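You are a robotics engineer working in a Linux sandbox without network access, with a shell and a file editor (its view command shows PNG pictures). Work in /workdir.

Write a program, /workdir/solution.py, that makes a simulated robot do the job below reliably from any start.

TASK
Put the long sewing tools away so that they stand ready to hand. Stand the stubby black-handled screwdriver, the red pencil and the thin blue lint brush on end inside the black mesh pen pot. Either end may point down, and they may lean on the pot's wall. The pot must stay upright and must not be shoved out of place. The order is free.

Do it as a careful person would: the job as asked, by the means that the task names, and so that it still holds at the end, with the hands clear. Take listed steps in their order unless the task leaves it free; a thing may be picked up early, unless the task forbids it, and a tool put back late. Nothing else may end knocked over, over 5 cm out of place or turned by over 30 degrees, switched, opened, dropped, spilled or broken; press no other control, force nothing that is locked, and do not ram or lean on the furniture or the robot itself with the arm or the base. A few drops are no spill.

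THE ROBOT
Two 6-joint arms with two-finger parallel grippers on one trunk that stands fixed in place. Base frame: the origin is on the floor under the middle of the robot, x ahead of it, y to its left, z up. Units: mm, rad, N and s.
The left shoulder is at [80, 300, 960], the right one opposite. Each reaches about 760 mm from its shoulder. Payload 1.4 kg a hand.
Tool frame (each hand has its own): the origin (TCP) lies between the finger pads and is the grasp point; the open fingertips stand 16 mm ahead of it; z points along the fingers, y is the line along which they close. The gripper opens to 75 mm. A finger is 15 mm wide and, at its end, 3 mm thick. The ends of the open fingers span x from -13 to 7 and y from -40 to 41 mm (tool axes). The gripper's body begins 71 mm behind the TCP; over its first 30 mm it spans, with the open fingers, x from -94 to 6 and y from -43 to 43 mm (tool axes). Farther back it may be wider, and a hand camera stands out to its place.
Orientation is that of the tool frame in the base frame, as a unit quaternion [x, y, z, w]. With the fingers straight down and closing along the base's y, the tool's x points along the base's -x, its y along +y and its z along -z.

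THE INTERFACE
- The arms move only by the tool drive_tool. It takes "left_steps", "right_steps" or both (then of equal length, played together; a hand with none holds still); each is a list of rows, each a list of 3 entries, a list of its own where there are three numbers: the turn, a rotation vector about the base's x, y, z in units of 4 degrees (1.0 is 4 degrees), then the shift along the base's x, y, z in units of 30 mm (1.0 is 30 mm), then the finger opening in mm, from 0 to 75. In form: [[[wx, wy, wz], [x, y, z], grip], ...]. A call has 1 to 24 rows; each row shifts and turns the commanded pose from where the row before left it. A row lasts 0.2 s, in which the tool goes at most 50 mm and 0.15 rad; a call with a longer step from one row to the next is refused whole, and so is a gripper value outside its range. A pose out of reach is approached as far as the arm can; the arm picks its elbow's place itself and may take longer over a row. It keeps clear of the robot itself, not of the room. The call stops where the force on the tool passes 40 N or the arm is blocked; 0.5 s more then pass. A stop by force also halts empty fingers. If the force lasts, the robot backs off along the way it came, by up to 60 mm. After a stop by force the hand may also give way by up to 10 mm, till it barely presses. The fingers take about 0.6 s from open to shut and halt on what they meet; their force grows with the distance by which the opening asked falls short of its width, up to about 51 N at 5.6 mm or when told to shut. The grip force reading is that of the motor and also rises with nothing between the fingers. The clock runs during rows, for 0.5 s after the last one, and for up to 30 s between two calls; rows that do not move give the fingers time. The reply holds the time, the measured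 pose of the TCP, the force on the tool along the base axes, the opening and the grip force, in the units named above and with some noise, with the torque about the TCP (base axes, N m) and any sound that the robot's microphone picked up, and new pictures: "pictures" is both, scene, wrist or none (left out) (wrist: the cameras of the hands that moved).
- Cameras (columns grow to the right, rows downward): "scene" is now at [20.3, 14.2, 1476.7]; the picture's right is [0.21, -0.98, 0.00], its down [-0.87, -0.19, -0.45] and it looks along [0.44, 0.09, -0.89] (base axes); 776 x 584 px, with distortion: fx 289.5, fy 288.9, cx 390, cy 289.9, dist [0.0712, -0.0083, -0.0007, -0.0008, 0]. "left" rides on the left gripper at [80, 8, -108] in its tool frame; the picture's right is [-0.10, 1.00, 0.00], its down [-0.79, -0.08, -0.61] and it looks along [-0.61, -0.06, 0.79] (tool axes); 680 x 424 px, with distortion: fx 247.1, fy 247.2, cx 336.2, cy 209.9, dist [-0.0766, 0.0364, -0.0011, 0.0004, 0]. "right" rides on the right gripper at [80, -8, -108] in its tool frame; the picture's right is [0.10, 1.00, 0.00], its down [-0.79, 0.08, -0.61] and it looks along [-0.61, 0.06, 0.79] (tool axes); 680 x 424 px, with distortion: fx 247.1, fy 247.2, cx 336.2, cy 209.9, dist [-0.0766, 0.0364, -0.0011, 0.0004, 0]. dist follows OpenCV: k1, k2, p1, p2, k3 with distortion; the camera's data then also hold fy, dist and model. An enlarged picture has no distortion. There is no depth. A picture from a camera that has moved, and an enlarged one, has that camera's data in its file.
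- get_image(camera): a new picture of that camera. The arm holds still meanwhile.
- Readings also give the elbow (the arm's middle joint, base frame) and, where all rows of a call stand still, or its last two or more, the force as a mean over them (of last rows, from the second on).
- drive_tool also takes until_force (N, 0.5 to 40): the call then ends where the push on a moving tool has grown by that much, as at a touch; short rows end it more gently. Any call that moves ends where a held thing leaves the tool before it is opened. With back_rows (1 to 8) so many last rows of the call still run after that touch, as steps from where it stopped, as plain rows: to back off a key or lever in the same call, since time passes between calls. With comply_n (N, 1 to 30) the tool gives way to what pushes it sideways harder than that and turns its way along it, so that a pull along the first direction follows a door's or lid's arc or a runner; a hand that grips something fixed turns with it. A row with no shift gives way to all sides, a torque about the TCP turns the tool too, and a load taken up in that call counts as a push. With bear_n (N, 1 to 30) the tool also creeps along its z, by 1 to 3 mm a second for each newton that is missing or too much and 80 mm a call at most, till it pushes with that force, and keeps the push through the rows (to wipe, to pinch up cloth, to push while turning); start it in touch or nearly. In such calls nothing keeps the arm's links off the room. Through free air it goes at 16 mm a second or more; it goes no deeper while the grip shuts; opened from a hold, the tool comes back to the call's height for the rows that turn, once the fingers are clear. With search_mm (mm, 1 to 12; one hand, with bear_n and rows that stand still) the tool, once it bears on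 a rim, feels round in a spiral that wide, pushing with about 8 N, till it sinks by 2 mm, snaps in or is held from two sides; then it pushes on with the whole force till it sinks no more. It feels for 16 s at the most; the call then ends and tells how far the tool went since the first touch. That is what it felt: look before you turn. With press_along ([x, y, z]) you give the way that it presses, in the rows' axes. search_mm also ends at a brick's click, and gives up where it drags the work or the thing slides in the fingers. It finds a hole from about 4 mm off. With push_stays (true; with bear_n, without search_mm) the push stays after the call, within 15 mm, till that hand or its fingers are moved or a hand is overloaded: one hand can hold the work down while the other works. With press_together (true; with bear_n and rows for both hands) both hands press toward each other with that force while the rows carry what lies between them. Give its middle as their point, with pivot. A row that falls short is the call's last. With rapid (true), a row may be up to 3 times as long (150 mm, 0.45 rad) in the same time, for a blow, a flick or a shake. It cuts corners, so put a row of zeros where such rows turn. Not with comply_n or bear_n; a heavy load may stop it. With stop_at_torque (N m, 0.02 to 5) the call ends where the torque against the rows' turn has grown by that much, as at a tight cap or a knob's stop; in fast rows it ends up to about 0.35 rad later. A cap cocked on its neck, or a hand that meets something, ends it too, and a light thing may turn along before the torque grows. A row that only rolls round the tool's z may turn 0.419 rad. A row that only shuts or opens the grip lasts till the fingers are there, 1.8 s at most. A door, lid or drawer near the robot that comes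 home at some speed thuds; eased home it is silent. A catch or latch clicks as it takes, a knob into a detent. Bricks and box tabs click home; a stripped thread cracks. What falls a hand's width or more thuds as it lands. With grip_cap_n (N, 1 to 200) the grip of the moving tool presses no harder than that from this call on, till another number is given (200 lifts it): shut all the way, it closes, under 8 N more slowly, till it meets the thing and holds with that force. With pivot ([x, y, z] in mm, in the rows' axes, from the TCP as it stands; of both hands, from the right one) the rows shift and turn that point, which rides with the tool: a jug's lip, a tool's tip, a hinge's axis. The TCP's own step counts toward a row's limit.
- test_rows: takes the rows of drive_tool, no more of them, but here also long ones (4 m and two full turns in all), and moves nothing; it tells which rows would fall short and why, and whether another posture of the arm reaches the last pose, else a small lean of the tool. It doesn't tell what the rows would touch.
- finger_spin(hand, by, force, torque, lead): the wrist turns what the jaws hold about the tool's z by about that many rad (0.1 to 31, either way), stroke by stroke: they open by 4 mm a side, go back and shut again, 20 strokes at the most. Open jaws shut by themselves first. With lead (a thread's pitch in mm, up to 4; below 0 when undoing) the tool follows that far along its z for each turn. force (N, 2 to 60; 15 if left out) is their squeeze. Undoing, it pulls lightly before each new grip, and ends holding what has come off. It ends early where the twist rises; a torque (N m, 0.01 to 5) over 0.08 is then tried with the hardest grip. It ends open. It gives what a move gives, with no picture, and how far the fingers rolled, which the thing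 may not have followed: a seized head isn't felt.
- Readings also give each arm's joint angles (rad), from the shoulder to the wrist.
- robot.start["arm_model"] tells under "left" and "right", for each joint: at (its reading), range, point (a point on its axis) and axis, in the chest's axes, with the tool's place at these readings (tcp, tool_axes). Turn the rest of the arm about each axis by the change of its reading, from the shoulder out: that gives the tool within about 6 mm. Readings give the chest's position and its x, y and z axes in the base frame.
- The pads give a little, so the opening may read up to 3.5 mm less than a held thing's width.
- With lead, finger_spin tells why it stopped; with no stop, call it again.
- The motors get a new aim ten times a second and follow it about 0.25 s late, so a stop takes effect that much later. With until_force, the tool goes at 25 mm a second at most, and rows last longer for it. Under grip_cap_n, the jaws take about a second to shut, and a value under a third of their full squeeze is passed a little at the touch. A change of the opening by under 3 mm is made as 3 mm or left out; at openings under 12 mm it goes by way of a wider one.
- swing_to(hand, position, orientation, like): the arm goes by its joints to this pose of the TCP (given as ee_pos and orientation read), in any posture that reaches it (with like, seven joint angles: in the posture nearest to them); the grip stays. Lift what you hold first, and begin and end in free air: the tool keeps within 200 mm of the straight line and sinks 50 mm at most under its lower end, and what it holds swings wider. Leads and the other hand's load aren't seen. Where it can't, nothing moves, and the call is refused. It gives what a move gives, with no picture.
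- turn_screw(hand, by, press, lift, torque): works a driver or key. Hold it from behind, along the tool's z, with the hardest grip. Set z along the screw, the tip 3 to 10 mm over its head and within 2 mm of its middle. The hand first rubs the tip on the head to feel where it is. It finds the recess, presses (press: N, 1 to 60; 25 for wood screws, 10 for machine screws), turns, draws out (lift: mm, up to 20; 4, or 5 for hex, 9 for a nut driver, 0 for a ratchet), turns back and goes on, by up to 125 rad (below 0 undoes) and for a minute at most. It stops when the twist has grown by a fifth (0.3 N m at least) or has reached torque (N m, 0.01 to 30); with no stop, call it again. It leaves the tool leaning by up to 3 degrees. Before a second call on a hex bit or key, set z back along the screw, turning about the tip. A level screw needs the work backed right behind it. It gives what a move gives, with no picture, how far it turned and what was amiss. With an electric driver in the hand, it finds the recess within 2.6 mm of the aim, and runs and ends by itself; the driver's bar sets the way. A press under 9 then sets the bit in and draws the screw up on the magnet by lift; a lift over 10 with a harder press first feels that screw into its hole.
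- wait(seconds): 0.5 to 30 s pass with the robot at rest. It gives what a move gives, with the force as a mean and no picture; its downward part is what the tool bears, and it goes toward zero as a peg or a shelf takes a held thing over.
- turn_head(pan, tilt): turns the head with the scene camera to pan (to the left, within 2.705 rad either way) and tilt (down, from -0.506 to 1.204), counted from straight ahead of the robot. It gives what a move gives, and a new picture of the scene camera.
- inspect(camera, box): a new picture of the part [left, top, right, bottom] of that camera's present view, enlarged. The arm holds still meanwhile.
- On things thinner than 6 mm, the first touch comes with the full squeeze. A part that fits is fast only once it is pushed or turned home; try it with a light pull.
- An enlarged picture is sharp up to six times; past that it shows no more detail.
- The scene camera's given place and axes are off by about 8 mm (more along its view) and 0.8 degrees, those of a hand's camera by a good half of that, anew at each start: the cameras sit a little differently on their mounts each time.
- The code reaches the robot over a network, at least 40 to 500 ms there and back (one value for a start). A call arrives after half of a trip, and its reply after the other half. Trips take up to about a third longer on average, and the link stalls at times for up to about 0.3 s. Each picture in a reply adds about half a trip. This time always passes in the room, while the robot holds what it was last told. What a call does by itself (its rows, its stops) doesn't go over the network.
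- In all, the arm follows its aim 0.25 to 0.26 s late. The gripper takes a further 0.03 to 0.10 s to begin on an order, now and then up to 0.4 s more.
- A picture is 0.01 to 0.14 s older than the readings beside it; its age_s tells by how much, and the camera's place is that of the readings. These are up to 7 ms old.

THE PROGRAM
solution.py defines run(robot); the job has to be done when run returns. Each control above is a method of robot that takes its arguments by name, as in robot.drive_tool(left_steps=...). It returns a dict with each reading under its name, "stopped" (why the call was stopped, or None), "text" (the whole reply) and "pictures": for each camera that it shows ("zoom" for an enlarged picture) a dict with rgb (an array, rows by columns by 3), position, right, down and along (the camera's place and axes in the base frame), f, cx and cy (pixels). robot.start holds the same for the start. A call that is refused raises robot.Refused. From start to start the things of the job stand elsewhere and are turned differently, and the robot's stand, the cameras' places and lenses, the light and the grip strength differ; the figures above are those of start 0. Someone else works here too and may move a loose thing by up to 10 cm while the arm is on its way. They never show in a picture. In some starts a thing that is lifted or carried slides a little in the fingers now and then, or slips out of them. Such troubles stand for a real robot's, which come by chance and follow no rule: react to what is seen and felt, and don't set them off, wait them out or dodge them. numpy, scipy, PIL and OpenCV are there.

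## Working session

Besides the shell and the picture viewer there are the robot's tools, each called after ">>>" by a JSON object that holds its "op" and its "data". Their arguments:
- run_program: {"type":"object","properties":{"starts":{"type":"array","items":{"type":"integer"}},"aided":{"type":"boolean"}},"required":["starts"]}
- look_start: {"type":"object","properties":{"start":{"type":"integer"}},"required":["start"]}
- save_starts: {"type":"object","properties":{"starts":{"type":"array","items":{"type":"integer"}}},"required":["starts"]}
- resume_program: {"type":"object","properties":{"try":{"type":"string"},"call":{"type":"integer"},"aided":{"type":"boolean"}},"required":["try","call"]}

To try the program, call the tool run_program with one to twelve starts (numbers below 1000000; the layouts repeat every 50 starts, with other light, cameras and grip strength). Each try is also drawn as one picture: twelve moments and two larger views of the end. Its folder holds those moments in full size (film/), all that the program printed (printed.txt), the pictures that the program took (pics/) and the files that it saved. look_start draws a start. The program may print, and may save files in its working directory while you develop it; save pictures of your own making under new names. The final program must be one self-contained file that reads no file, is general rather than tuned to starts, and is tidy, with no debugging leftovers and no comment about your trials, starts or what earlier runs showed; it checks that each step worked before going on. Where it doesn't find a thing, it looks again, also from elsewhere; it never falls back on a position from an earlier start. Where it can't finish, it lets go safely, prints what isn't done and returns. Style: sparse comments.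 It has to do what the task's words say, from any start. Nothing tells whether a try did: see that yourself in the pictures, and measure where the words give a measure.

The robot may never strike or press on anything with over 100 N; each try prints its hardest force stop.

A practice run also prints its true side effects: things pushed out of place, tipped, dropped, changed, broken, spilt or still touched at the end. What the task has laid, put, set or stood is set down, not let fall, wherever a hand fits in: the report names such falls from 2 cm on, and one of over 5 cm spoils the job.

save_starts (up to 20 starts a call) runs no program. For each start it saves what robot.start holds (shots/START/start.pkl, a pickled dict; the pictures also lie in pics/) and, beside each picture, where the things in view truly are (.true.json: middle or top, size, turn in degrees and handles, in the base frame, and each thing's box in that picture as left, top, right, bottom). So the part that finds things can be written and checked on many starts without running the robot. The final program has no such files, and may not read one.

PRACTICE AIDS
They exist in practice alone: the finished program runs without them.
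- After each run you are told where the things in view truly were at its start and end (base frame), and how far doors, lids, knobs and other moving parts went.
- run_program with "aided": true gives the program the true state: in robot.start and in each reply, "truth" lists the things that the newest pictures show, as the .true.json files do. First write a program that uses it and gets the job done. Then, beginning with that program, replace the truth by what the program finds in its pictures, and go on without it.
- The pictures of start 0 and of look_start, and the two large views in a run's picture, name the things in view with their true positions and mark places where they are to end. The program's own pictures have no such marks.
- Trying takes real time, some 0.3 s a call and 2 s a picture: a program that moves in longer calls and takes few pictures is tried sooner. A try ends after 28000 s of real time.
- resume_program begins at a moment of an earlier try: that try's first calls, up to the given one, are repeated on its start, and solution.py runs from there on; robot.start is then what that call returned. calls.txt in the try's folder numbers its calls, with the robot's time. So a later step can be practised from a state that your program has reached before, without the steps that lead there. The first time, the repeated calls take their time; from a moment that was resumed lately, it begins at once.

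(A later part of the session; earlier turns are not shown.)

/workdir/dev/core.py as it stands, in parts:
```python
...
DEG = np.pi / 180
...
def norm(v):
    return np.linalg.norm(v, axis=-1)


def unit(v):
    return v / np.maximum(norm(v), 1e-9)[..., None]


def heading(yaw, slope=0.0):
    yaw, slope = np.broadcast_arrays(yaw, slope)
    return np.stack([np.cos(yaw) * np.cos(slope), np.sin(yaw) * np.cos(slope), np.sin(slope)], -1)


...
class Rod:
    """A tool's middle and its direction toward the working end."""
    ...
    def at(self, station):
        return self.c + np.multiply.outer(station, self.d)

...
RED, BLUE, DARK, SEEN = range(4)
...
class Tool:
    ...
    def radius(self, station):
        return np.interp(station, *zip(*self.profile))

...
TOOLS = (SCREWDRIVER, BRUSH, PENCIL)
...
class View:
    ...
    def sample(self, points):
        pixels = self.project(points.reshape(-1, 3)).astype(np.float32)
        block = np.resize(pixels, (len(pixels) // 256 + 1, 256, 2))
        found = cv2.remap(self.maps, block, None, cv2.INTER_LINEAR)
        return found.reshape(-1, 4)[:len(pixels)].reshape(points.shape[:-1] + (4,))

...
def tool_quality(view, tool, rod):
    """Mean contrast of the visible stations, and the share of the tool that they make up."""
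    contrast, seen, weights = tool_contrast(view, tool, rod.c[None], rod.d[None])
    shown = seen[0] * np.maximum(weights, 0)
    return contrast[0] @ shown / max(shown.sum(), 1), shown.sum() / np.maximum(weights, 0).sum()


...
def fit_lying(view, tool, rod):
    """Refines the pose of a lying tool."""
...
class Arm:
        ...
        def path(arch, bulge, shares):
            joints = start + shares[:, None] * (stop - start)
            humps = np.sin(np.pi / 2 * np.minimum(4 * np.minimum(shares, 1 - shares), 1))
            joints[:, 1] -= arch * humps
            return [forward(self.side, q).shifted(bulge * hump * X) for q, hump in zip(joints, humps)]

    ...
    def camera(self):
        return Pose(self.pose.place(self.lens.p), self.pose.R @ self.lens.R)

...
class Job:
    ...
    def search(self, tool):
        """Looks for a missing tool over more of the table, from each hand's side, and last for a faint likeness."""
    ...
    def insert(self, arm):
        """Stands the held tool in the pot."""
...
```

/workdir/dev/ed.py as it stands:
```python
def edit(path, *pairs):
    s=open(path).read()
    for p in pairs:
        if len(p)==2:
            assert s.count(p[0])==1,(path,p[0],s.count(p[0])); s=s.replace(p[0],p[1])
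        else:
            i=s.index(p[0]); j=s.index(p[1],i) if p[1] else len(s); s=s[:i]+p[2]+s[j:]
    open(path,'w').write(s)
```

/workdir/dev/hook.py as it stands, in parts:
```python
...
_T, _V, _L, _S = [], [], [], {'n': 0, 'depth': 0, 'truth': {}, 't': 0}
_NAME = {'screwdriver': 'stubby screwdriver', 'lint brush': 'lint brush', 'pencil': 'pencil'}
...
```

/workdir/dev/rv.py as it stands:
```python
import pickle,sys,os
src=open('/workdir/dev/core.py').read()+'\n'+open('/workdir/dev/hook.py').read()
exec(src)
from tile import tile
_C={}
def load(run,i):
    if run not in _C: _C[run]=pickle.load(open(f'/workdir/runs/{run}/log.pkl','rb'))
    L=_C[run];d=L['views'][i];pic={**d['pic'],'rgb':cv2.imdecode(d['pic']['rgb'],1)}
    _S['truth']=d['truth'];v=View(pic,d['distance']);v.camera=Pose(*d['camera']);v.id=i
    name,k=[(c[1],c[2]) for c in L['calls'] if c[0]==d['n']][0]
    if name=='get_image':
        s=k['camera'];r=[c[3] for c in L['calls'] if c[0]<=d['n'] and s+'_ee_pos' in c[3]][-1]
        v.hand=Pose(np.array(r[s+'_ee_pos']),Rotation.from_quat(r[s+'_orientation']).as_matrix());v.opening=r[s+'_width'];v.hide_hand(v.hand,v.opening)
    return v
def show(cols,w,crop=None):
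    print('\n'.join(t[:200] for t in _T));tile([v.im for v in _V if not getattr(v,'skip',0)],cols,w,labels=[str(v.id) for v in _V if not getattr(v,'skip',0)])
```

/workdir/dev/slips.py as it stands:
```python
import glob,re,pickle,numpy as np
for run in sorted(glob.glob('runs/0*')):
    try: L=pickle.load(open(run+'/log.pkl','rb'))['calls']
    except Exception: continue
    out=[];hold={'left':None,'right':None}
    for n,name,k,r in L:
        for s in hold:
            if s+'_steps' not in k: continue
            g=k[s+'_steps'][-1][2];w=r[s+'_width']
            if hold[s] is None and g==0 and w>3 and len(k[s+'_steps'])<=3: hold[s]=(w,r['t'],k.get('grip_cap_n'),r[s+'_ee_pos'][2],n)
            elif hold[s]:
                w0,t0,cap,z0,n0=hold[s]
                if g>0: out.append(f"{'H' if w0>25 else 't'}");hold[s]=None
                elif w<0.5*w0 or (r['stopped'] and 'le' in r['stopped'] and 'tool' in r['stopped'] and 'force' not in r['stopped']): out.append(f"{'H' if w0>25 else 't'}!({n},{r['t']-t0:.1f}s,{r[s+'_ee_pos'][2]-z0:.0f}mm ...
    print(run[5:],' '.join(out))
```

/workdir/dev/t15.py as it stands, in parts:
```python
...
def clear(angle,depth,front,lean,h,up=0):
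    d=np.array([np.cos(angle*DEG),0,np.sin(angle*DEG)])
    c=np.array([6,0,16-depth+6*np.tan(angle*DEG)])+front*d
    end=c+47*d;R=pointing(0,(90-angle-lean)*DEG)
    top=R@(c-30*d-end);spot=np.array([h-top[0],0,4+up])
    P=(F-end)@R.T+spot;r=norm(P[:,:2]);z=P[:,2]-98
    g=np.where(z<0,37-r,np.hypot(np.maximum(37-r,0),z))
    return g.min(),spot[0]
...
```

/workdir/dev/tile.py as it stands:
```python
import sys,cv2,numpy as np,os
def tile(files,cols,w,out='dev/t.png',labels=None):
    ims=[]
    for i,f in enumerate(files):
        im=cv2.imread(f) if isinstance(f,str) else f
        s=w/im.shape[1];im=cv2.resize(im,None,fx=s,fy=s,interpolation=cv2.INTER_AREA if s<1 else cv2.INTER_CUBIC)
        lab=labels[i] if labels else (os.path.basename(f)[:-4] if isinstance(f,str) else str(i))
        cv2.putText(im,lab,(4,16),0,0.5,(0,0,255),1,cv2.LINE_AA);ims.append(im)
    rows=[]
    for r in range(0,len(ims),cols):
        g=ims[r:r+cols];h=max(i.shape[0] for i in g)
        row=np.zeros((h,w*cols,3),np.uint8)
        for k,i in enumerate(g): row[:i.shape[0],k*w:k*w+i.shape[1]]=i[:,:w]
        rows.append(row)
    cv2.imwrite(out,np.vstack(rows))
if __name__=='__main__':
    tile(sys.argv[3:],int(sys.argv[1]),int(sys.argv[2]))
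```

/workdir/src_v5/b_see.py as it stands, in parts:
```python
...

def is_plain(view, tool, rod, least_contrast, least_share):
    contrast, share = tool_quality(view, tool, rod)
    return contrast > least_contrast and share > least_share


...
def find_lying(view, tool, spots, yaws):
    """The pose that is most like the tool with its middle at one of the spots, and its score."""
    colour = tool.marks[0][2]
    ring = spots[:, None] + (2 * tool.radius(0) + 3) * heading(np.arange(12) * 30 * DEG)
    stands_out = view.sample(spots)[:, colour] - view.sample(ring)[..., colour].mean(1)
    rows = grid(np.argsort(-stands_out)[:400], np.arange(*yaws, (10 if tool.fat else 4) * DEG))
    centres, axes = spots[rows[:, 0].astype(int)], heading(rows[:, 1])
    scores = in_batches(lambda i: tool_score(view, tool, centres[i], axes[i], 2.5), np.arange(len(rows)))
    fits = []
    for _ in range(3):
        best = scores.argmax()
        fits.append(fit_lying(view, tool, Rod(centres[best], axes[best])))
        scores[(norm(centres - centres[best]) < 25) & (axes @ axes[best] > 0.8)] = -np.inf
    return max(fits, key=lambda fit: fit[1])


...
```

```bash
cd /workdir && R=runs/024_start54; python3 dev/tile.py 2 776 $R/v19.jpg $R/v57.jpg; grep -E "screwdriver|SETB" $R/trace.txt | tail -n +26 | head -30 | cut -c1-150; grep -h "find_lying" runs/02[234]_*/trace.txt | python3 -c "
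import sys,re,numpy as np
from collections import defaultdict
D=defaultdict(list)
for l in sys.stdin:
    m=re.search(r'v\d+ (.*?) \[(.*?)\] yaw.*score (\S+) q (\S+) (\S+).*true \[(.*?)\]',l)
    if not m: continue
    c=np.array(m[2].split(),float);t=np.array(m[6].split(','),float)
    D[m[1],np.linalg.norm((c-t)[:2])<45].append((float(m[3]),float(m[4]),*c[:2].round()))
for k,v in D.items():
    v=sorted(v);print(k,len(v),[tuple(map(float,x)) for x in (v[:14] if k[1] else v[-14:])])
"
```

```text
[269] find_lying v73 screwdriver [ 741.4 -423.6  793.7] yaw 107 tilt 89 score 5.2 q 0.23 1.00  true [511.0, -3.0, 832.0] yaw 72.0 tilt 79
[269] SETBACK the screwdriver is not where it was
[278] standing [76, 78, 80] screwdriver score 16.78 [ 2.8 18.8 49.3] lean 15 [-2, 4, 14] ERR [ 0.8  1.8 -2.7]
[278] find_lying v75 screwdriver [ 719.2 -385.4  797.2] yaw 99 tilt 89 score 13.5 q 0.38 1.00  true [511.0, -3.0, 832.0] yaw 72.0 tilt 79
[278] SHIFT screwdriver Grasp right s-27 w-1 p18 l40 ([449.0, -380.0], 90, np.float64(0.07), 217)
[280] find_lying v81 screwdriver [ 738.9 -400.9  794.9] yaw 108 tilt 89 score 4.9 q 0.22 1.00  true [511.0, -3.0, 832.0] yaw 72.0 tilt 79
[280] SETBACK the screwdriver is not where it was
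[289] standing [84, 86, 88] screwdriver score 16.67 [ 2.9 18.4 49.3] lean 16 [-2, 5, 14] ERR [ 0.9  1.4 -2.7]
[289] find_lying v83 screwdriver [ 719.3 -385.6  797.2] yaw 99 tilt 89 score 13.4 q 0.38 1.00  true [511.0, -3.0, 832.0] yaw 72.0 tilt 79
[289] SHIFT screwdriver Grasp right s-27 w1 p-24 l-40 ([449.0, -380.0], 90, np.float64(0.06), 247)
[292] find_lying v89 screwdriver [ 730.2 -400.3  793.5] yaw 97 tilt 89 score 10.1 q 0.33 1.00  true [511.0, -3.0, 832.0] yaw 72.0 tilt 79
[292] SHIFT screwdriver Grasp right s-27 w-1 p-6 l48 ([457.0, -380.0], 90, np.float64(0.09), 287)
[295] find_lying v90 screwdriver [ 741.7 -435.9  793.1] yaw 107 tilt 88 score 8.1 q 0.28 1.00  true [511.0, -3.0, 832.0] yaw 72.0 tilt 79
[295] SETBACK the screwdriver may have been moved
[304] standing [93, 95, 97] screwdriver score 16.08 [ 3.5 19.5 49.4] lean 15 [-2, 4, 14] ERR [ 1.5  2.5 -2.6]
[304] find_lying v92 screwdriver [ 716.1 -384.9  796.9] yaw 92 tilt 89 score 12.0 q 0.37 1.00  true [511.0, -3.0, 832.0] yaw 72.0 tilt 79
('pencil', np.True_) 183 [(54.0, 0.85, 416.0, 72.0), (54.0, 0.85, 416.0, 72.0), (54.3, 0.91, 411.0, 79.0), (54.5, 0.89, 414.0, 76.0), (64.2, 0.8, 500.0, 43.0), (65.1, 0.91, 399.0, 66.0), (65.5, 0.79, 619.0, 259.0), (72.1, 0.82, 571.0, 205.0), (73.4, 0.8, 538.0, 201.0), (74.4, 0.8, 557.0, 220.0), (78.1, 0.88, 560.0, 292.0), (78.4, 0.88, 561.0, 266.0), (78.6, 0.88, 561.0, 291.0), (78.7, 0.72, 575.0, 369.0)]
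('lint brush', np.True_) 172 [(-6.9, 0.01, 585.0, -225.0), (30.6, 0.64, 524.0, 6.0), (34.5, 0.67, 524.0, 5.0), (38.5, 0.68, 594.0, -200.0), (38.9, 0.69, 565.0, -198.0), (41.3, 0.77, 616.0, -204.0), (41.9, 0.74, 622.0, -206.0), (42.6, 0.77, 619.0, -206.0), (45.0, 0.8, 584.0, -17.0), (47.2, 0.73, 512.0, -105.0), (49.5, 0.79, 592.0, -11.0), (52.9, 0.68, 441.0, -236.0), (53.1, 0.93, 604.0, -67.0), (53.5, 0.71, 570.0, -337.0)]
('screwdriver', np.True_) 110 [(8.1, 0.32, 552.0, -321.0), (11.9, 0.32, 449.0, -441.0), (13.5, 0.43, 436.0, -441.0), (14.0, 0.35, 451.0, -434.0), (14.0, 0.43, 412.0, -281.0), (14.2, 0.41, 416.0, -300.0), (15.2, 0.42, 451.0, -450.0), (16.2, 0.45, 560.0, -334.0), (17.1, 0.4, 516.0, -216.0), (18.7, 0.58, 478.0, -63.0), (19.3, 0.47, 464.0, -184.0), (20.6, 0.47, 503.0, -259.0), (21.1, 0.47, 502.0, -165.0), (21.2, 0.5, 452.0, -280.0)]
('screwdriver', np.False_) 56 [(10.9, 0.35, 764.0, -436.0), (11.0, 0.35, 722.0, -419.0), (11.1, 0.35, 723.0, -415.0), (11.2, 0.32, 774.0, -457.0), (11.4, 0.32, 773.0, -459.0), (11.9, 0.37, 716.0, -385.0), (12.0, 0.37, 716.0, -385.0), (12.3, 0.34, 770.0, -422.0), (12.8, 0.37, 722.0, -383.0), (13.4, 0.38, 719.0, -386.0), (13.4, 0.38, 719.0, -385.0), (13.5, 0.38, 719.0, -386.0), (13.5, 0.38, 719.0, -386.0), (13.5, 0.38, 719.0, -385.0)]
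```

View /workdir/dev/t.png

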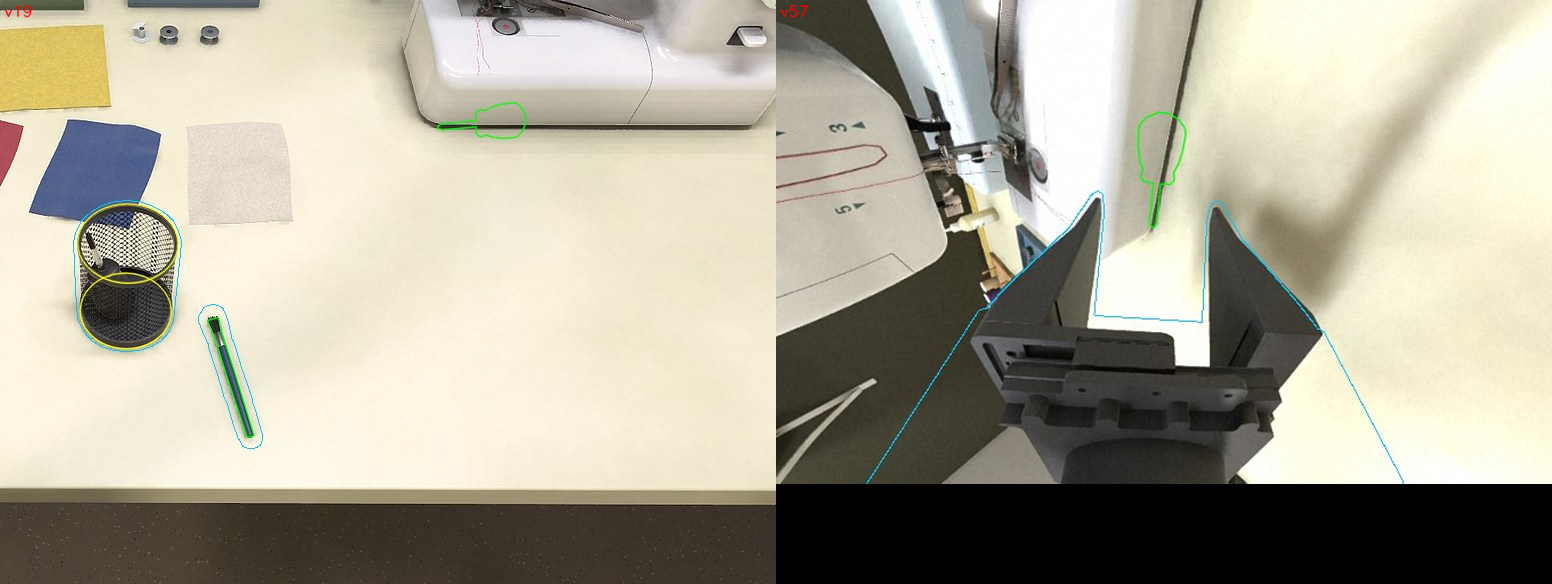

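```bash
cd /workdir && cat > dev/t26.py <<'E'
import sys,re,glob;sys.path.insert(0,'dev')
from rv import *
import rv
from collections import defaultdict
def body(view,tool,rod):
    low,high,colour,_=tool.marks[0]
    st=np.linspace(low,high,12)[1:-1];across=unit(np.cross(rod.d,rod.c-view.camera.p))
    f=view.sample(rod.at(st)+np.multiply.outer(np.outer([-.5,0,.5],tool.radius(st)),across))
    return (f[...,colour].sum(1)/np.maximum(f[...,SEEN].sum(1),1)).min()
D=defaultdict(list)
for run in sys.argv[1:]:
    for l in open(f'runs/{run}/trace.txt'):
        m=re.search(r'(\w+)_lying v(\d+) (.*?) \[(.*?)\] yaw (\S+) tilt (\S+) score (\S+) q (\S+) (\S+)',l)
        if not m: continue
        tool=[t for t in TOOLS if t.name==m[3]][0];v=load(run,int(m[2]));c=np.array(m[4].split(),float)
        t=np.array(v.truth[rv._NAME[tool.name]]['centre'])
        hand=v.pic.get('dist') is not None
        best=-1
        # the head's camera may have been shifted since
        for sl in (1,-1):
            rod=Rod(c,heading(float(m[5])*DEG,sl*(90-float(m[6]))*DEG))
            if not hand:
                rv._S['depth']=1;rod=max((fit_lying(v,tool,r) for r in [rod]),key=lambda f:f[1])[0] if tool_quality(v,tool,rod)[0]>float(m[8])-.15 else None
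                if rod is None: continue
            best=max(best,body(v,tool,rod))
        rv._V.clear()
        if best>-1: D[tool.name,hand,bool(norm((c-t)[:2])<45)].append((round(float(best),2),float(m[8]),run[4:]+':'+m[2]))
    rv._C.clear()
for k,v in sorted(D.items()):
    v=sorted(v);print(k,len(v),v[:6] if k[2] else v[-6:])
E
cd runs; A=$(ls -d 022_* 023_*); B=$(ls -d 024_* 019_*); cd ..; (python3 dev/t26.py $A > /tmp/a.txt & python3 dev/t26.py $B > /tmp/b.txt; wait; cat /tmp/a.txt; echo; cat /tmp/b.txt)
```

```text
('lint brush', False, True) 39 [(0.42, 0.83, 'start28:15'), (0.42, 0.83, 'start28:19'), (0.42, 0.83, 'start28:23'), (0.42, 0.83, 'start28:34'), (0.43, 0.82, 'start28:11'), (0.43, 0.83, 'start28:22')]
('lint brush', True, True) 66 [(-0.5, 0.01, 'start10:21'), (-0.31, 0.42, 'start14:29'), (-0.26, 0.46, 'start10:30'), (-0.15, 0.56, 'start14:28'), (0.09, 0.63, 'start24:25'), (0.13, 0.7, 'start28:331')]
('pencil', False, True) 23 [(0.47, 0.89, 'start24:26'), (0.47, 0.89, 'start24:34'), (0.5, 0.85, 'start24:27'), (0.5, 0.9, 'start12:7'), (0.5, 0.91, 'start10:14'), (0.5, 0.92, 'start11:22')]
('pencil', True, True) 42 [(-0.16, 0.56, 'start11:45'), (-0.06, 0.62, 'start6:46'), (0.02, 0.58, 'start19:45'), (0.18, 0.75, 'start12:68'), (0.18, 0.79, 'start16:47'), (0.22, 0.79, 'start14:97')]
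('screwdriver', False, False) 27 [(-0.39, 0.33, 'start28:43'), (-0.38, 0.33, 'start24:18'), (-0.35, 0.34, 'start24:35'), (-0.34, 0.33, 'start24:27'), (-0.34, 0.35, 'start24:55'), (-0.34, 0.35, 'start24:71')]
('screwdriver', False, True) 15 [(0.2, 0.49, 'start14:44'), (0.22, 0.4, 'start19:4'), (0.26, 0.47, 'start12:8'), (0.28, 0.78, 'start14:12'), (0.28, 0.85, 'start6:4'), (0.3, 0.65, 'start14:27')]
('screwdriver', True, True) 70 [(0.21, 0.83, 'start11:13'), (0.21, 0.86, 'start11:12'), (0.23, 0.74, 'start10:6'), (0.24, 0.77, 'start28:13'), (0.25, 0.75, 'start28:24'), (0.26, 0.8, 'start12:9')]

('lint brush', False, True) 60 [(0.12, 0.61, 'start5:4'), (0.45, 0.9, 'start68:11'), (0.45, 0.9, 'start68:25'), (0.47, 0.91, 'start68:24'), (0.48, 0.91, 'start68:10'), (0.48, 0.92, 'start22:15')]
('lint brush', True, True) 63 [(-0.49, 0.34, 'start26:29'), (-0.4, 0.4, 'start53:29'), (-0.35, 0.33, 'start65:30'), (-0.29, 0.26, 'start68:48'), (-0.23, 0.45, 'start67:26'), (-0.22, 0.4, 'start5:30')]
('pencil', False, True) 54 [(0.5, 0.88, 'start68:10'), (0.5, 0.88, 'start68:24'), (0.5, 0.89, 'start68:3'), (0.5, 0.9, 'start20:3'), (0.5, 0.9, 'start20:7'), (0.5, 0.9, 'start26:21')]
('pencil', True, False) 3 [(-0.14, 0.34, 'start5:66'), (-0.06, 0.4, 'start5:67'), (-0.01, 0.45, 'start5:68')]
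('pencil', True, True) 49 [(-0.02, 0.46, 'start5:69'), (0.09, 0.63, 'start5:77'), (0.13, 0.58, 'start67:51'), (0.13, 0.65, 'start5:65'), (0.17, 0.6, 'start5:57'), (0.26, 0.82, 'start79:42')]
('screwdriver', False, False) 22 [(-0.44, 0.38, 'start54:83'), (-0.43, 0.37, 'start54:35'), (-0.43, 0.37, 'start54:92'), (-0.43, 0.38, 'start54:51'), (-0.42, 0.32, 'start68:25'), (-0.4, 0.35, 'start53:22')]
('screwdriver', False, True) 45 [(0.06, 0.62, 'start5:4'), (0.23, 0.48, 'start20:8'), (0.24, 0.46, 'start20:4'), (0.27, 0.82, 'start14:10'), (0.27, 0.82, 'start14:12'), (0.27, 0.82, 'start14:14')]
('screwdriver', True, False) 6 [(-0.47, 0.23, 'start54:73'), (-0.46, 0.25, 'start54:57'), (-0.46, 0.28, 'start54:90'), (-0.42, 0.23, 'start54:65'), (-0.41, 0.22, 'start54:81'), (-0.36, 0.33, 'start54:89')]
('screwdriver', True, True) 54 [(0.17, 0.81, 'start79:10'), (0.19, 0.82, 'start54:9'), (0.22, 0.85, 'start59:10'), (0.22, 0.85, 'start59:9'), (0.22, 0.9, 'start5:12'), (0.23, 0.83, 'start68:15')]
```

```bash
cd /workdir && python3 - <<'E'
import sys;sys.path.insert(0,'dev')
from ed import edit
edit('src/b_see.py',
("""def is_plain(view, tool, rod, least_contrast, least_share):
    contrast, share = tool_quality(view, tool, rod)
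    return contrast > least_contrast and share > least_share
""",'''def is_solid(view, tool, rod):
    """Whether a fat handle is dark over its width, unlike a seam or a cord."""
    stations = np.linspace(*tool.marks[0][:2], 12)[1:-1]
    across = np.outer([-0.5, 0, 0.5], tool.radius(stations))[..., None] * unit(np.cross(rod.d, rod.c - view.camera.p))
    return not tool.fat or view.sample(rod.at(stations) + across)[..., DARK].mean(1).min() > -0.15


def is_plain(view, tool, rod, least_contrast, least_share):
    contrast, share = tool_quality(view, tool, rod)
    return contrast > least_contrast and share > least_share and is_solid(view, tool, rod)
'''),
("    return max(fits, key=lambda fit: fit[1])","    return max(fits, key=lambda fit: (is_solid(view, tool, fit[0]), fit[1]))"))
E
python3 dev/build.py dev/hook.py; grep -h "find_pot" runs/02[234]_*/trace.txt | awk '{print $NF}' | sort -n | head -8 | tr '\n' ' '; echo; grep -H " side " runs/02[34]_*/trace.txt | awk '{print $NF, $1}' | sort -n | head -8; grep -H "standing" runs/02[234]_*/trace.txt | sed -E 's/runs.(.*).trace.*\] (.*) score ([-0-9.]+).*/\3 \2 \1/' | sort -n | head -12;  grep -H "carried" runs/02[34]_*/trace.txt | sed -E 's/runs.(.*).trace.* score ([-0-9.]+).*/\2 \1/' | sort -n | head -5
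```

```text
0.07 0.07 0.09 0.09 0.09 0.09 0.09 0.09 
0.55 runs/024_start68/trace.txt:[318]
0.57 runs/024_start68/trace.txt:[296]
0.57 runs/024_start68/trace.txt:[359]
0.58 runs/024_start68/trace.txt:[145]
0.58 runs/024_start68/trace.txt:[253]
0.58 runs/024_start68/trace.txt:[319]
0.59 runs/024_start68/trace.txt:[121]
0.59 runs/024_start68/trace.txt:[134]
11.37 screwdriver 023_start28
13.99 screwdriver 022_start10
14.19 screwdriver 023_start23
14.37 screwdriver 024_start59
14.45 screwdriver 022_start28
14.69 screwdriver 023_start6
15.46 screwdriver 024_start54
15.67 screwdriver 023_start28
15.84 screwdriver 024_start54
16.08 screwdriver 024_start54
16.41 screwdriver 024_start67
16.44 screwdriver 024_start54
12.86 024_start65
16.73 023_start14
18.04 023_start14
18.52 023_start6
18.98 023_start28
```

>>> {"op": "run_program", "data": {"starts": [54,63,71,75,76,50,77,58], "aided": true}}

```text
start 54: the program ran to its end; ended at 394 s after 242 calls; force stops 0; side effects: none; picture: runs/025_start54/film.png
truly, at the start (base frame, mm): stubby screwdriver middle [472.0, -187.0, 796.0], turned -23.0 degrees; pen pot middle [509.0, -20.0, 829.0], turned 97.0 degrees; pencil middle [377.0, 217.0, 784.0], turned 97.0 degrees; lint brush middle [441.0, -108.0, 784.0], turned 11.0 degrees; marking chalk middle [671.0, 289.0, 783.0], turned -20.0 degrees; marking chalk middle [674.0, 361.0, 783.0], turned -70.0 degrees; cotton swatch middle [683.0, 147.0, 780.0], its own corners [[629.0, 212.0, 780.0], [611.0, 115.0, 782.0], [736.0, 84.0, 780.0], [754.0, 181.0, 780.0]], 100% lying open; calico swatch middle [674.0, -133.0, 780.0], its own corners [[607.0, -81.0, 781.0], [611.0, -180.0, 780.0], [740.0, -182.0, 780.0], [735.0, -84.0, 781.0]], 100%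 lying open; empty parts tray middle [790.0, 320.0, 789.0], turned -90.0 degrees; front machine bobbin cover middle [796.0, -402.0, 861.0], slid to 0.0 (shut 0.0, open 32.0); denim swatch middle [673.0, 6.0, 781.0], its own corners [[621.0, 72.0, 781.0], [600.0, -24.0, 781.0], [724.0, -57.0, 781.0], [745.0, 39.0, 781.0]], 100% lying open; bobbin middle [797.0, -400.0, 853.0], turned -90.0 degrees; front machine threader grip middle [826.0, -378.0, 917.0], turned to -0.0 degrees (shut 0.0, open 10.0); front machine take-up lever middle [791.0, -419.0, 1047.0], slid to 0.0 (shut 0.0, open 46.0); front machine needle bar middle [830.0, -400.0, 930.0], slid to 0.0 (shut 0.0, open 32.0)
truly, at the end (base frame, mm): stubby screwdriver middle [513.0, -5.0, 832.0], turned 67.0 degrees; pen pot middle [509.0, -19.0, 829.0], turned 96.0 degrees; pencil middle [506.0, -3.0, 856.0], turned 77.0 degrees; lint brush middle [507.0, -38.0, 843.0], turned 130.0 degrees; front machine tension dial middle [808.0, -462.0, 1073.0], turned to 80.0 degrees (shut 0.0, open 200.0); front machine stitch dial middle [746.0, -608.0, 1010.0], turned to 0.0 degrees (shut 0.0, open 180.0); marking chalk middle [674.0, 361.0, 783.0], turned -70.0 degrees; front machine bobbin winder middle [806.0, -578.0, 1076.0], slid to 0.0 (shut 0.0, open 10.0); front machine stitch length dial middle [746.0, -608.0, 944.0], turned to 40.0 degrees (shut 0.0, open 120.0); marking chalk middle [671.0, 289.0, 783.0], turned -20.0 degrees
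truly, parts that move: front machine bobbin cover slides from 0 (shut) to 32 (open) mm: 0 at the start, 0 to 0 on the way, 0 at the end; front machine threader grip turns from 0 (shut) to 10 (open) degrees: -0 at the start, -0 to -0 on the way, -0 at the end; front machine take-up lever slides from 0 (shut) to 46 (open) mm: 0 at the start, 0 to 0 on the way, 0 at the end; front machine needle bar slides from 0 (shut) to 32 (open) mm: 0 at the start, 0 to 0 on the way, 0 at the end; front machine tension dial turns from 0 (shut) to 200 (open) degrees: 80 at the start, 80 to 80 on the way, 80 at the end; front machine stitch length dial turns from 0 (shut) to 120 (open) degrees: 40 at the start, 40 to 40 on the way, 40 at the end; front machine stitch dial turns from 0 (shut) to 180 (open) degrees: 0 at the start, 0 to 0 on the way, 0 at the end; front machine bobbin winder slides from 0 (shut) to 10 (open) mm: 0 at the start, 0 to 0 on the way, 0 at the end
All three tools stand in the pot.

start 63: the program ran to its end; ended at 354 s after 239 calls; force stops 0; side effects: none; picture: runs/025_start63/film.png
truly, at the start (base frame, mm): stubby screwdriver middle [403.0, -227.0, 796.0], turned 74.0 degrees; pen pot middle [505.0, -79.0, 829.0], turned -101.0 degrees; pencil middle [534.0, 197.0, 784.0], turned -85.0 degrees; lint brush middle [509.0, -311.0, 784.0], turned -75.0 degrees; marking chalk middle [674.0, 261.0, 783.0], turned -70.0 degrees; calico swatch middle [674.0, -233.0, 780.0], its own corners [[607.0, -181.0, 781.0], [611.0, -280.0, 780.0], [740.0, -282.0, 780.0], [735.0, -184.0, 781.0]], 100% lying open; marking chalk middle [671.0, 189.0, 783.0], turned -20.0 degrees; denim swatch middle [673.0, -94.0, 781.0], its own corners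 [[621.0, -28.0, 781.0], [600.0, -124.0, 781.0], [724.0, -157.0, 781.0], [745.0, -61.0, 781.0]], 100% lying open; cotton swatch middle [683.0, 47.0, 780.0], its own corners [[629.0, 112.0, 780.0], [611.0, 15.0, 782.0], [736.0, -16.0, 780.0], [754.0, 81.0, 780.0]], 100% lying open; empty parts tray middle [790.0, 220.0, 789.0], turned -90.0 degrees; front machine bobbin cover middle [796.0, -502.0, 861.0], slid to 0.0 (shut 0.0, open 32.0); bobbin middle [797.0, -500.0, 853.0], turned -90.0 degrees
truly, at the end (base frame, mm): stubby screwdriver middle [511.0, -66.0, 832.0], turned 67.0 degrees; pen pot middle [505.0, -79.0, 829.0], turned -101.0 degrees; pencil middle [495.0, -58.0, 860.0], turned -88.0 degrees; lint brush middle [509.0, -82.0, 835.0], turned -124.0 degrees; front machine tension dial middle [808.0, -562.0, 1073.0], turned to 80.0 degrees (shut 0.0, open 200.0); marking chalk middle [674.0, 261.0, 783.0], turned -70.0 degrees
truly, parts that move: front machine bobbin cover slides from 0 (shut) to 32 (open) mm: 0 at the start, 0 to 0 on the way, 0 at the end; front machine tension dial turns from 0 (shut) to 200 (open) degrees: 80 at the start, 80 to 80 on the way, 80 at the end; front machine threader grip turns from 0 (shut) to 10 (open) degrees: -0 at the start, -0 to -0 on the way, -0 at the end; tweezers leg turns from 0 (shut) to 3 (open) degrees: -0 at the start, -0 to -0 on the way, -0 at the end; front machine presser foot slides from 0 (shut) to 9 (open) mm: -0 at the start, -0 to -0 on the way, -0 at the end; front machine reverse lever slides from 0 (shut) to 13 (open) mm: -0 at the start, -0 to -0 on the way, -0 at the end; front machine stitch dial turns from 0 (shut) to 180 (open) degrees: 0 at the start, 0 to 0 on the way, 0 at the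 end; front machine stitch length dial turns from 0 (shut) to 120 (open) degrees: 40 at the start, 40 to 40 on the way, 40 at the end
All three tools stand in the pot.

start 71: the program ran to its end; ended at 531 s after 277 calls; force stops 0; side effects: none; picture: runs/025_start71/film.png
truly, at the start (base frame, mm): stubby screwdriver middle [431.0, -132.0, 796.0], turned 49.0 degrees; pen pot middle [467.0, -16.0, 829.0], turned -11.0 degrees; pencil middle [461.0, 200.0, 784.0], turned -94.0 degrees; lint brush middle [500.0, -256.0, 784.0], turned -144.0 degrees; marking chalk middle [674.0, 311.0, 783.0], turned -70.0 degrees; marking chalk middle [671.0, 239.0, 783.0], turned -20.0 degrees; calico swatch middle [674.0, -183.0, 780.0], its own corners [[607.0, -131.0, 781.0], [611.0, -230.0, 780.0], [740.0, -232.0, 780.0], [735.0, -134.0, 781.0]], 100% lying open; cotton swatch middle [683.0, 97.0, 780.0], its own corners [[629.0, 162.0, 780.0], [611.0, 65.0, 782.0], [736.0, 34.0, 780.0], [754.0, 131.0, 780.0]], 100% lying open; denim swatch middle [673.0, -44.0, 781.0], its own corners [[621.0, 22.0, 781.0], [600.0, -74.0, 781.0], [724.0, -107.0, 781.0], [745.0, -11.0, 781.0]], 100% lying open; empty parts tray middle [790.0, 270.0, 789.0], turned -90.0 degrees; front machine bobbin cover middle [796.0, -452.0, 861.0], slid to 0.0 (shut 0.0, open 32.0); front machine threader grip middle [826.0, -428.0, 917.0], turned to -0.0 degrees (shut 0.0, open 10.0)
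truly, at the end (base frame, mm): stubby screwdriver middle [474.0, -2.0, 832.0], turned 70.0 degrees; pen pot middle [467.0, -16.0, 829.0], turned -11.0 degrees; pencil middle [472.0, -32.0, 855.0], turned 130.0 degrees; lint brush middle [472.0, -18.0, 834.0], turned -119.0 degrees; front machine tension dial middle [808.0, -512.0, 1073.0], turned to 80.0 degrees (shut 0.0, open 200.0); front machine stitch dial middle [746.0, -658.0, 1010.0], turned to 0.0 degrees (shut 0.0, open 180.0); marking chalk middle [674.0, 311.0, 783.0], turned -70.0 degrees
truly, parts that move: front machine bobbin cover slides from 0 (shut) to 32 (open) mm: 0 at the start, 0 to 0 on the way, 0 at the end; front machine threader grip turns from 0 (shut) to 10 (open) degrees: -0 at the start, -0 to -0 on the way, -0 at the end; front machine tension dial turns from 0 (shut) to 200 (open) degrees: 80 at the start, 80 to 80 on the way, 80 at the end; front machine stitch dial turns from 0 (shut) to 180 (open) degrees: 0 at the start, 0 to 0 on the way, 0 at the end; front machine bobbin winder slides from 0 (shut) to 10 (open) mm: 0 at the start, 0 to 0 on the way, 0 at the end; front machine stitch length dial turns from 0 (shut) to 120 (open) degrees: 40 at the start, 40 to 40 on the way, 40 at the end; front machine needle bar slides from 0 (shut) to 32 (open) mm: 0 at the start, 0 to 0 on the way, 0 at the end; front machine presser foot slides from 0 (shut) to 9 (open) mm: -0 at the start, -0 to -0 on the way, -0 at the end
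All three tools stand in the pot.

start 75: the program ran to its end; ended at 557 s after 324 calls; force stops 0; side effects: none; picture: runs/025_start75/film.png
truly, at the start (base frame, mm): stubby screwdriver middle [449.0, -68.0, 796.0], turned -46.0 degrees; pen pot middle [544.0, 53.0, 829.0], turned -89.0 degrees; pencil middle [459.0, 208.0, 784.0], turned 98.0 degrees; lint brush middle [461.0, -182.0, 784.0], turned -177.0 degrees; marking chalk middle [671.0, 289.0, 783.0], turned -20.0 degrees; marking chalk middle [674.0, 361.0, 783.0], turned -70.0 degrees; calico swatch middle [674.0, -133.0, 780.0], its own corners [[607.0, -81.0, 781.0], [611.0, -180.0, 780.0], [740.0, -182.0, 780.0], [735.0, -84.0, 781.0]], 100% lying open; cotton swatch middle [683.0, 147.0, 780.0], its own corners [[629.0, 212.0, 780.0], [611.0, 115.0, 782.0], [736.0, 84.0, 780.0], [754.0, 181.0, 780.0]], 100% lying open; empty parts tray middle [790.0, 320.0, 789.0], turned -90.0 degrees; denim swatch middle [673.0, 6.0, 781.0], its own corners [[621.0, 72.0, 781.0], [600.0, -24.0, 781.0], [724.0, -57.0, 781.0], [745.0, 39.0, 781.0]], 100% lying open
truly, at the end (base frame, mm): stubby screwdriver middle [542.0, 66.0, 831.0], turned 71.0 degrees; pen pot middle [544.0, 53.0, 829.0], turned -89.0 degrees; pencil middle [559.0, 58.0, 866.0], turned 112.0 degrees; lint brush middle [551.0, 50.0, 835.0], turned -109.0 degrees; front machine tension dial middle [808.0, -462.0, 1073.0], turned to 80.0 degrees (shut 0.0, open 200.0); front machine stitch dial middle [746.0, -608.0, 1010.0], turned to 0.0 degrees (shut 0.0, open 180.0); front machine stitch length dial middle [746.0, -608.0, 944.0], turned to 40.0 degrees (shut 0.0, open 120.0); front machine bobbin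 winder middle [806.0, -578.0, 1076.0], slid to 0.0 (shut 0.0, open 10.0); marking chalk middle [674.0, 361.0, 783.0], turned -70.0 degrees; marking chalk middle [671.0, 289.0, 783.0], turned -20.0 degrees; front machine reverse lever middle [745.0, -608.0, 890.0], slid to -0.0 (shut 0.0, open 13.0)
truly, parts that move: front machine tension dial turns from 0 (shut) to 200 (open) degrees: 80 at the start, 80 to 80 on the way, 80 at the end; front machine stitch dial turns from 0 (shut) to 180 (open) degrees: 0 at the start, 0 to 0 on the way, 0 at the end; front machine stitch length dial turns from 0 (shut) to 120 (open) degrees: 40 at the start, 40 to 40 on the way, 40 at the end; front machine bobbin winder slides from 0 (shut) to 10 (open) mm: 0 at the start, 0 to 0 on the way, 0 at the end; front machine reverse lever slides from 0 (shut) to 13 (open) mm: -0 at the start, -0 to -0 on the way, -0 at the end; front machine bobbin cover slides from 0 (shut) to 32 (open) mm: 0 at the start, 0 to 0 on the way, 0 at the end; front machine presser foot slides from 0 (shut) to 9 (open) mm: -0 at the start, -0 to -0 on the way, -0 at the end; front machine feed dog slides from -3 (shut) to 3 (open) mm: -0 at the start, -0 to -0 on the way, -0 at the end
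Trying again: the screwdriver is not where it was
All three tools stand in the pot.

start 76: the program ran to its end; ended at 525 s after 317 calls; force stops 0; side effects: none; picture: runs/025_start76/film.png
truly, at the start (base frame, mm): stubby screwdriver middle [659.0, -91.0, 796.0], turned 122.0 degrees; pen pot middle [499.0, 25.0, 829.0], turned 61.0 degrees; pencil middle [626.0, 211.0, 784.0], turned -115.0 degrees; lint brush middle [606.0, -213.0, 784.0], turned -166.0 degrees; marking chalk middle [771.0, 289.0, 783.0], turned -20.0 degrees; marking chalk middle [774.0, 361.0, 783.0], turned -70.0 degrees; calico swatch middle [774.0, -133.0, 780.0], its own corners [[707.0, -81.0, 781.0], [711.0, -180.0, 780.0], [840.0, -182.0, 780.0], [835.0, -84.0, 781.0]], 100% lying open; cotton swatch middle [783.0, 147.0, 780.0], its own corners [[729.0, 212.0, 780.0], [711.0, 115.0, 782.0], [836.0, 84.0, 780.0], [854.0, 181.0, 780.0]], 100% lying open
truly, at the end (base frame, mm): stubby screwdriver middle [510.0, 43.0, 829.0], turned 44.0 degrees; pen pot middle [499.0, 25.0, 829.0], turned 61.0 degrees; pencil middle [515.0, 35.0, 857.0], turned 61.0 degrees; lint brush middle [499.0, 25.0, 834.0], turned -117.0 degrees
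truly, parts that move: front machine bobbin cover slides from 0 (shut) to 32 (open) mm: 0 at the start, 0 to 0 on the way, 0 at the end; front machine presser foot slides from 0 (shut) to 9 (open) mm: -0 at the start, -0 to -0 on the way, -0 at the end; tweezers leg turns from 0 (shut) to 3 (open) degrees: -0 at the start, -0 to -0 on the way, -0 at the end; front machine tension dial turns from 0 (shut) to 200 (open) degrees: 80 at the start, 80 to 80 on the way, 80 at the end; front machine threader grip turns from 0 (shut) to 10 (open) degrees: -0 at the start, -0 to -0 on the way, -0 at the end; front machine stitch dial turns from 0 (shut) to 180 (open) degrees: 0 at the start, 0 to 0 on the way, 0 at the end; front machine needle bar slides from 0 (shut) to 32 (open) mm: 0 at the start, 0 to 0 on the way, 0 at the end; front machine needle clamp screw turns from 0 (shut) to 180 (open) degrees: 0 at the start, 0 to 0 on the way, 0 at the end
All three tools stand in the pot.

start 50: the program ran to its end; ended at 638 s after 407 calls; force stops 0; side effects: none; picture: runs/025_start50/film.png
truly, at the start (base frame, mm): stubby screwdriver middle [485.0, -168.0, 796.0], turned 155.0 degrees; pen pot middle [579.0, 34.0, 829.0], turned -174.0 degrees; pencil middle [679.0, 232.0, 784.0], turned -98.0 degrees; lint brush middle [643.0, -74.0, 784.0], turned -87.0 degrees; marking chalk middle [771.0, 289.0, 783.0], turned -20.0 degrees; marking chalk middle [774.0, 361.0, 783.0], turned -70.0 degrees; calico swatch middle [774.0, -133.0, 780.0], its own corners [[707.0, -81.0, 781.0], [711.0, -180.0, 780.0], [840.0, -182.0, 780.0], [835.0, -84.0, 781.0]], 100% lying open; cotton swatch middle [783.0, 147.0, 780.0], its own corners [[729.0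, 212.0, 780.0], [711.0, 115.0, 782.0], [836.0, 84.0, 780.0], [854.0, 181.0, 780.0]], 100% lying open
truly, at the end (base frame, mm): stubby screwdriver middle [584.0, 48.0, 831.0], turned -113.0 degrees; pen pot middle [576.0, 36.0, 829.0], turned -174.0 degrees; pencil middle [588.0, 25.0, 856.0], turned -43.0 degrees; lint brush middle [561.0, 16.0, 842.0], turned 50.0 degrees
truly, parts that move: front machine bobbin cover slides from 0 (shut) to 32 (open) mm: 0 at the start, 0 to 0 on the way, 0 at the end; front machine tension dial turns from 0 (shut) to 200 (open) degrees: 80 at the start, 80 to 80 on the way, 80 at the end; front machine presser foot slides from 0 (shut) to 9 (open) mm: -0 at the start, -0 to -0 on the way, -0 at the end; tweezers leg turns from 0 (shut) to 3 (open) degrees: -0 at the start, -0 to -0 on the way, -0 at the end; front machine threader grip turns from 0 (shut) to 10 (open) degrees: -0 at the start, -0 to -0 on the way, -0 at the end; front machine needle bar slides from 0 (shut) to 32 (open) mm: 0 at the start, 0 to 0 on the way, 0 at the end
Trying again: the screwdriver is not in the fingers
Trying again: the screwdriver is not in the fingers
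All three tools stand in the pot.

start 77: the program ran to its end; ended at 615 s after 378 calls; force stops 0; side effects: none; picture: runs/025_start77/film.png
truly, at the start (base frame, mm): stubby screwdriver middle [583.0, -243.0, 796.0], turned 169.0 degrees; pen pot middle [555.0, -11.0, 829.0], turned 92.0 degrees; pencil middle [602.0, 130.0, 784.0], turned -133.0 degrees; lint brush middle [665.0, -235.0, 784.0], turned 100.0 degrees; marking chalk middle [774.0, 311.0, 783.0], turned -70.0 degrees; marking chalk middle [771.0, 239.0, 783.0], turned -20.0 degrees; calico swatch middle [774.0, -183.0, 780.0], its own corners [[707.0, -131.0, 781.0], [711.0, -230.0, 780.0], [840.0, -232.0, 780.0], [835.0, -134.0, 781.0]], 100% lying open; cotton swatch middle [783.0, 97.0, 780.0], its own corners [[729.0, 162.0, 780.0], [711.0, 65.0, 782.0], [836.0, 34.0, 780.0], [854.0, 131.0, 780.0]], 100% lying open
truly, at the end (base frame, mm): stubby screwdriver middle [559.0, -9.0, 831.0], turned -102.0 degrees; pen pot middle [555.0, -11.0, 829.0], turned 93.0 degrees; pencil middle [537.0, -4.0, 857.0], turned 128.0 degrees; lint brush middle [544.0, 4.0, 837.0], turned -139.0 degrees
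truly, parts that move: front machine bobbin cover slides from 0 (shut) to 32 (open) mm: 0 at the start, 0 to 0 on the way, 0 at the end; front machine threader grip turns from 0 (shut) to 10 (open) degrees: -0 at the start, -0 to -0 on the way, -0 at the end; front machine needle bar slides from 0 (shut) to 32 (open) mm: 0 at the start, 0 to 0 on the way, 0 at the end; front machine needle clamp screw turns from 0 (shut) to 180 (open) degrees: 0 at the start, 0 to 0 on the way, 0 at the end; front machine presser foot slides from 0 (shut) to 9 (open) mm: -0 at the start, -0 to -0 on the way, -0 at the end; tweezers leg turns from 0 (shut) to 3 (open) degrees: -0 at the start, -0 to -0 on the way, -0 at the end; front machine take-up lever slides from 0 (shut) to 46 (open) mm: 0 at the start, 0 to 0 on the way, 0 at the end; front machine needle threader slides from 0 (shut) to 34 (open) mm: -0 at the start, -0 to -0 on the way, -0 at the end
Trying again: the screwdriver may have been moved
All three tools stand in the pot.

start 58: the program ran to its end; ended at 516 s after 288 calls; force stops 0; side effects: none; picture: runs/025_start58/film.png
truly, at the start (base frame, mm): stubby screwdriver middle [486.0, -179.0, 796.0], turned -68.0 degrees; pen pot middle [634.0, -71.0, 829.0], turned 51.0 degrees; pencil middle [551.0, 113.0, 784.0], turned 2.0 degrees; lint brush middle [578.0, -303.0, 784.0], turned -174.0 degrees; marking chalk middle [774.0, 261.0, 783.0], turned -70.0 degrees; calico swatch middle [774.0, -233.0, 780.0], its own corners [[707.0, -181.0, 781.0], [711.0, -280.0, 780.0], [840.0, -282.0, 780.0], [835.0, -184.0, 781.0]], 100% lying open; marking chalk middle [771.0, 189.0, 783.0], turned -20.0 degrees; denim swatch middle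 [773.0, -94.0, 781.0], its own corners [[721.0, -28.0, 781.0], [700.0, -124.0, 781.0], [824.0, -157.0, 781.0], [845.0, -61.0, 781.0]], 100% lying open
truly, at the end (base frame, mm): stubby screwdriver middle [635.0, -64.0, 831.0], turned -129.0 degrees; pen pot middle [631.0, -70.0, 829.0], turned 50.0 degrees; pencil middle [634.0, -88.0, 856.0], turned 130.0 degrees; lint brush middle [635.0, -78.0, 837.0], turned -125.0 degrees
truly, parts that move: front machine bobbin cover slides from 0 (shut) to 32 (open) mm: 0 at the start, 0 to 0 on the way, 0 at the end; front machine presser foot slides from 0 (shut) to 9 (open) mm: -0 at the start, -0 to -0 on the way, -0 at the end; tweezers leg turns from 0 (shut) to 3 (open) degrees: -0 at the start, -0 to -0 on the way, -0 at the end; front machine threader grip turns from 0 (shut) to 10 (open) degrees: -0 at the start, -0 to -0 on the way, -0 at the end; front machine needle bar slides from 0 (shut) to 32 (open) mm: 0 at the start, 0 to 0 on the way, 0 at the end; front machine needle clamp screw turns from 0 (shut) to 180 (open) degrees: 0 at the start, 0 to 0 on the way, 0 at the end; front machine presser foot lever turns from 0 (shut) to 62 (open) degrees: -0 at the start, -0 to -0 on the way, -0 at the end; front machine needle threader slides from 0 (shut) to 34 (open) mm: -0 at the start, -0 to -0 on the way, -0 at the end
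All three tools stand in the pot.
```

```bash
cd /workdir && F=""; for r in 025_start50 025_start76 025_start77 025_start58 025_start75 025_start71; do ids=$(grep standing runs/$r/trace.txt | tail -1 | sed -E 's/.*standing \[([0-9, ]+)\].*/\1/' | tr -d ','); for i in $(echo $ids | cut -d' ' -f3); do F="$F runs/$r/v$(printf %02d $i).jpg"; done; done; python3 dev/tile.py 3 500 $F; for r in runs/02[345]_*; do grep find_pot $r/trace.txt | awk '$NF>0.16{print $NF}' | sort -n | head -1; done | sort -n | head -5 | tr '\n' ' '; grep -B3 -A4 "SETB" runs/025_start75/trace.txt | cut -c1-150; grep -E "SETB|STOPP" runs/025_start50/trace.txt | cut -c1-120; python3 dev/slips.py | tail -22 | grep '!'
```

```text
0.23 0.24 0.30 0.31 0.34 [51] POT GRASP screwdriver Grasp right s31 w-1 p28 l0 room 0.37 gap 133.11
[54] mount v10 [-6.8 -1.6  0.8] 0.46
[54] find_lying v10 screwdriver [ 386.8 -311.3  797.9] yaw -143 tilt 89 score -1.8 q 0.12 0.42  true [408.0, -391.0, 796.0] yaw -109.0 tilt 0
[54] SETBACK the screwdriver is not where it was
[57] grip 0.00 -> 0.00
[59] find_pot v12 [541.1  59.9 780. ] 0.34
[59] find_lying v11 pencil [458.2 214.  783.6] yaw 98 tilt 89 score 109.0 q 0.94 1.00  true [459.0, 208.0, 784.0] yaw 98.0 tilt 0
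[59] find_lying v12 lint brush [ 461.  -171.5  783.6] yaw -177 tilt 87 score 63.9 q 0.89 1.00  true [461.0, -182.0, 784.0] yaw -177.0 tilt 0
[77] STOPPED stopped in row 7 (right hand): the held thing left the tool; the commanded pose is now the measured one
[77] SETBACK the screwdriver is not in the fingers
[111] STOPPED stopped in row 7 (right hand): the held thing left the tool; the commanded pose is now the measured one
[111] SETBACK the screwdriver is not in the fingers
023_start14 H!(28,8.5s,40mm,25) t t t t t
025_start50 H t!(77,2.4s,36mm,25) t!(111,2.6s,38mm,25) t t t t
```

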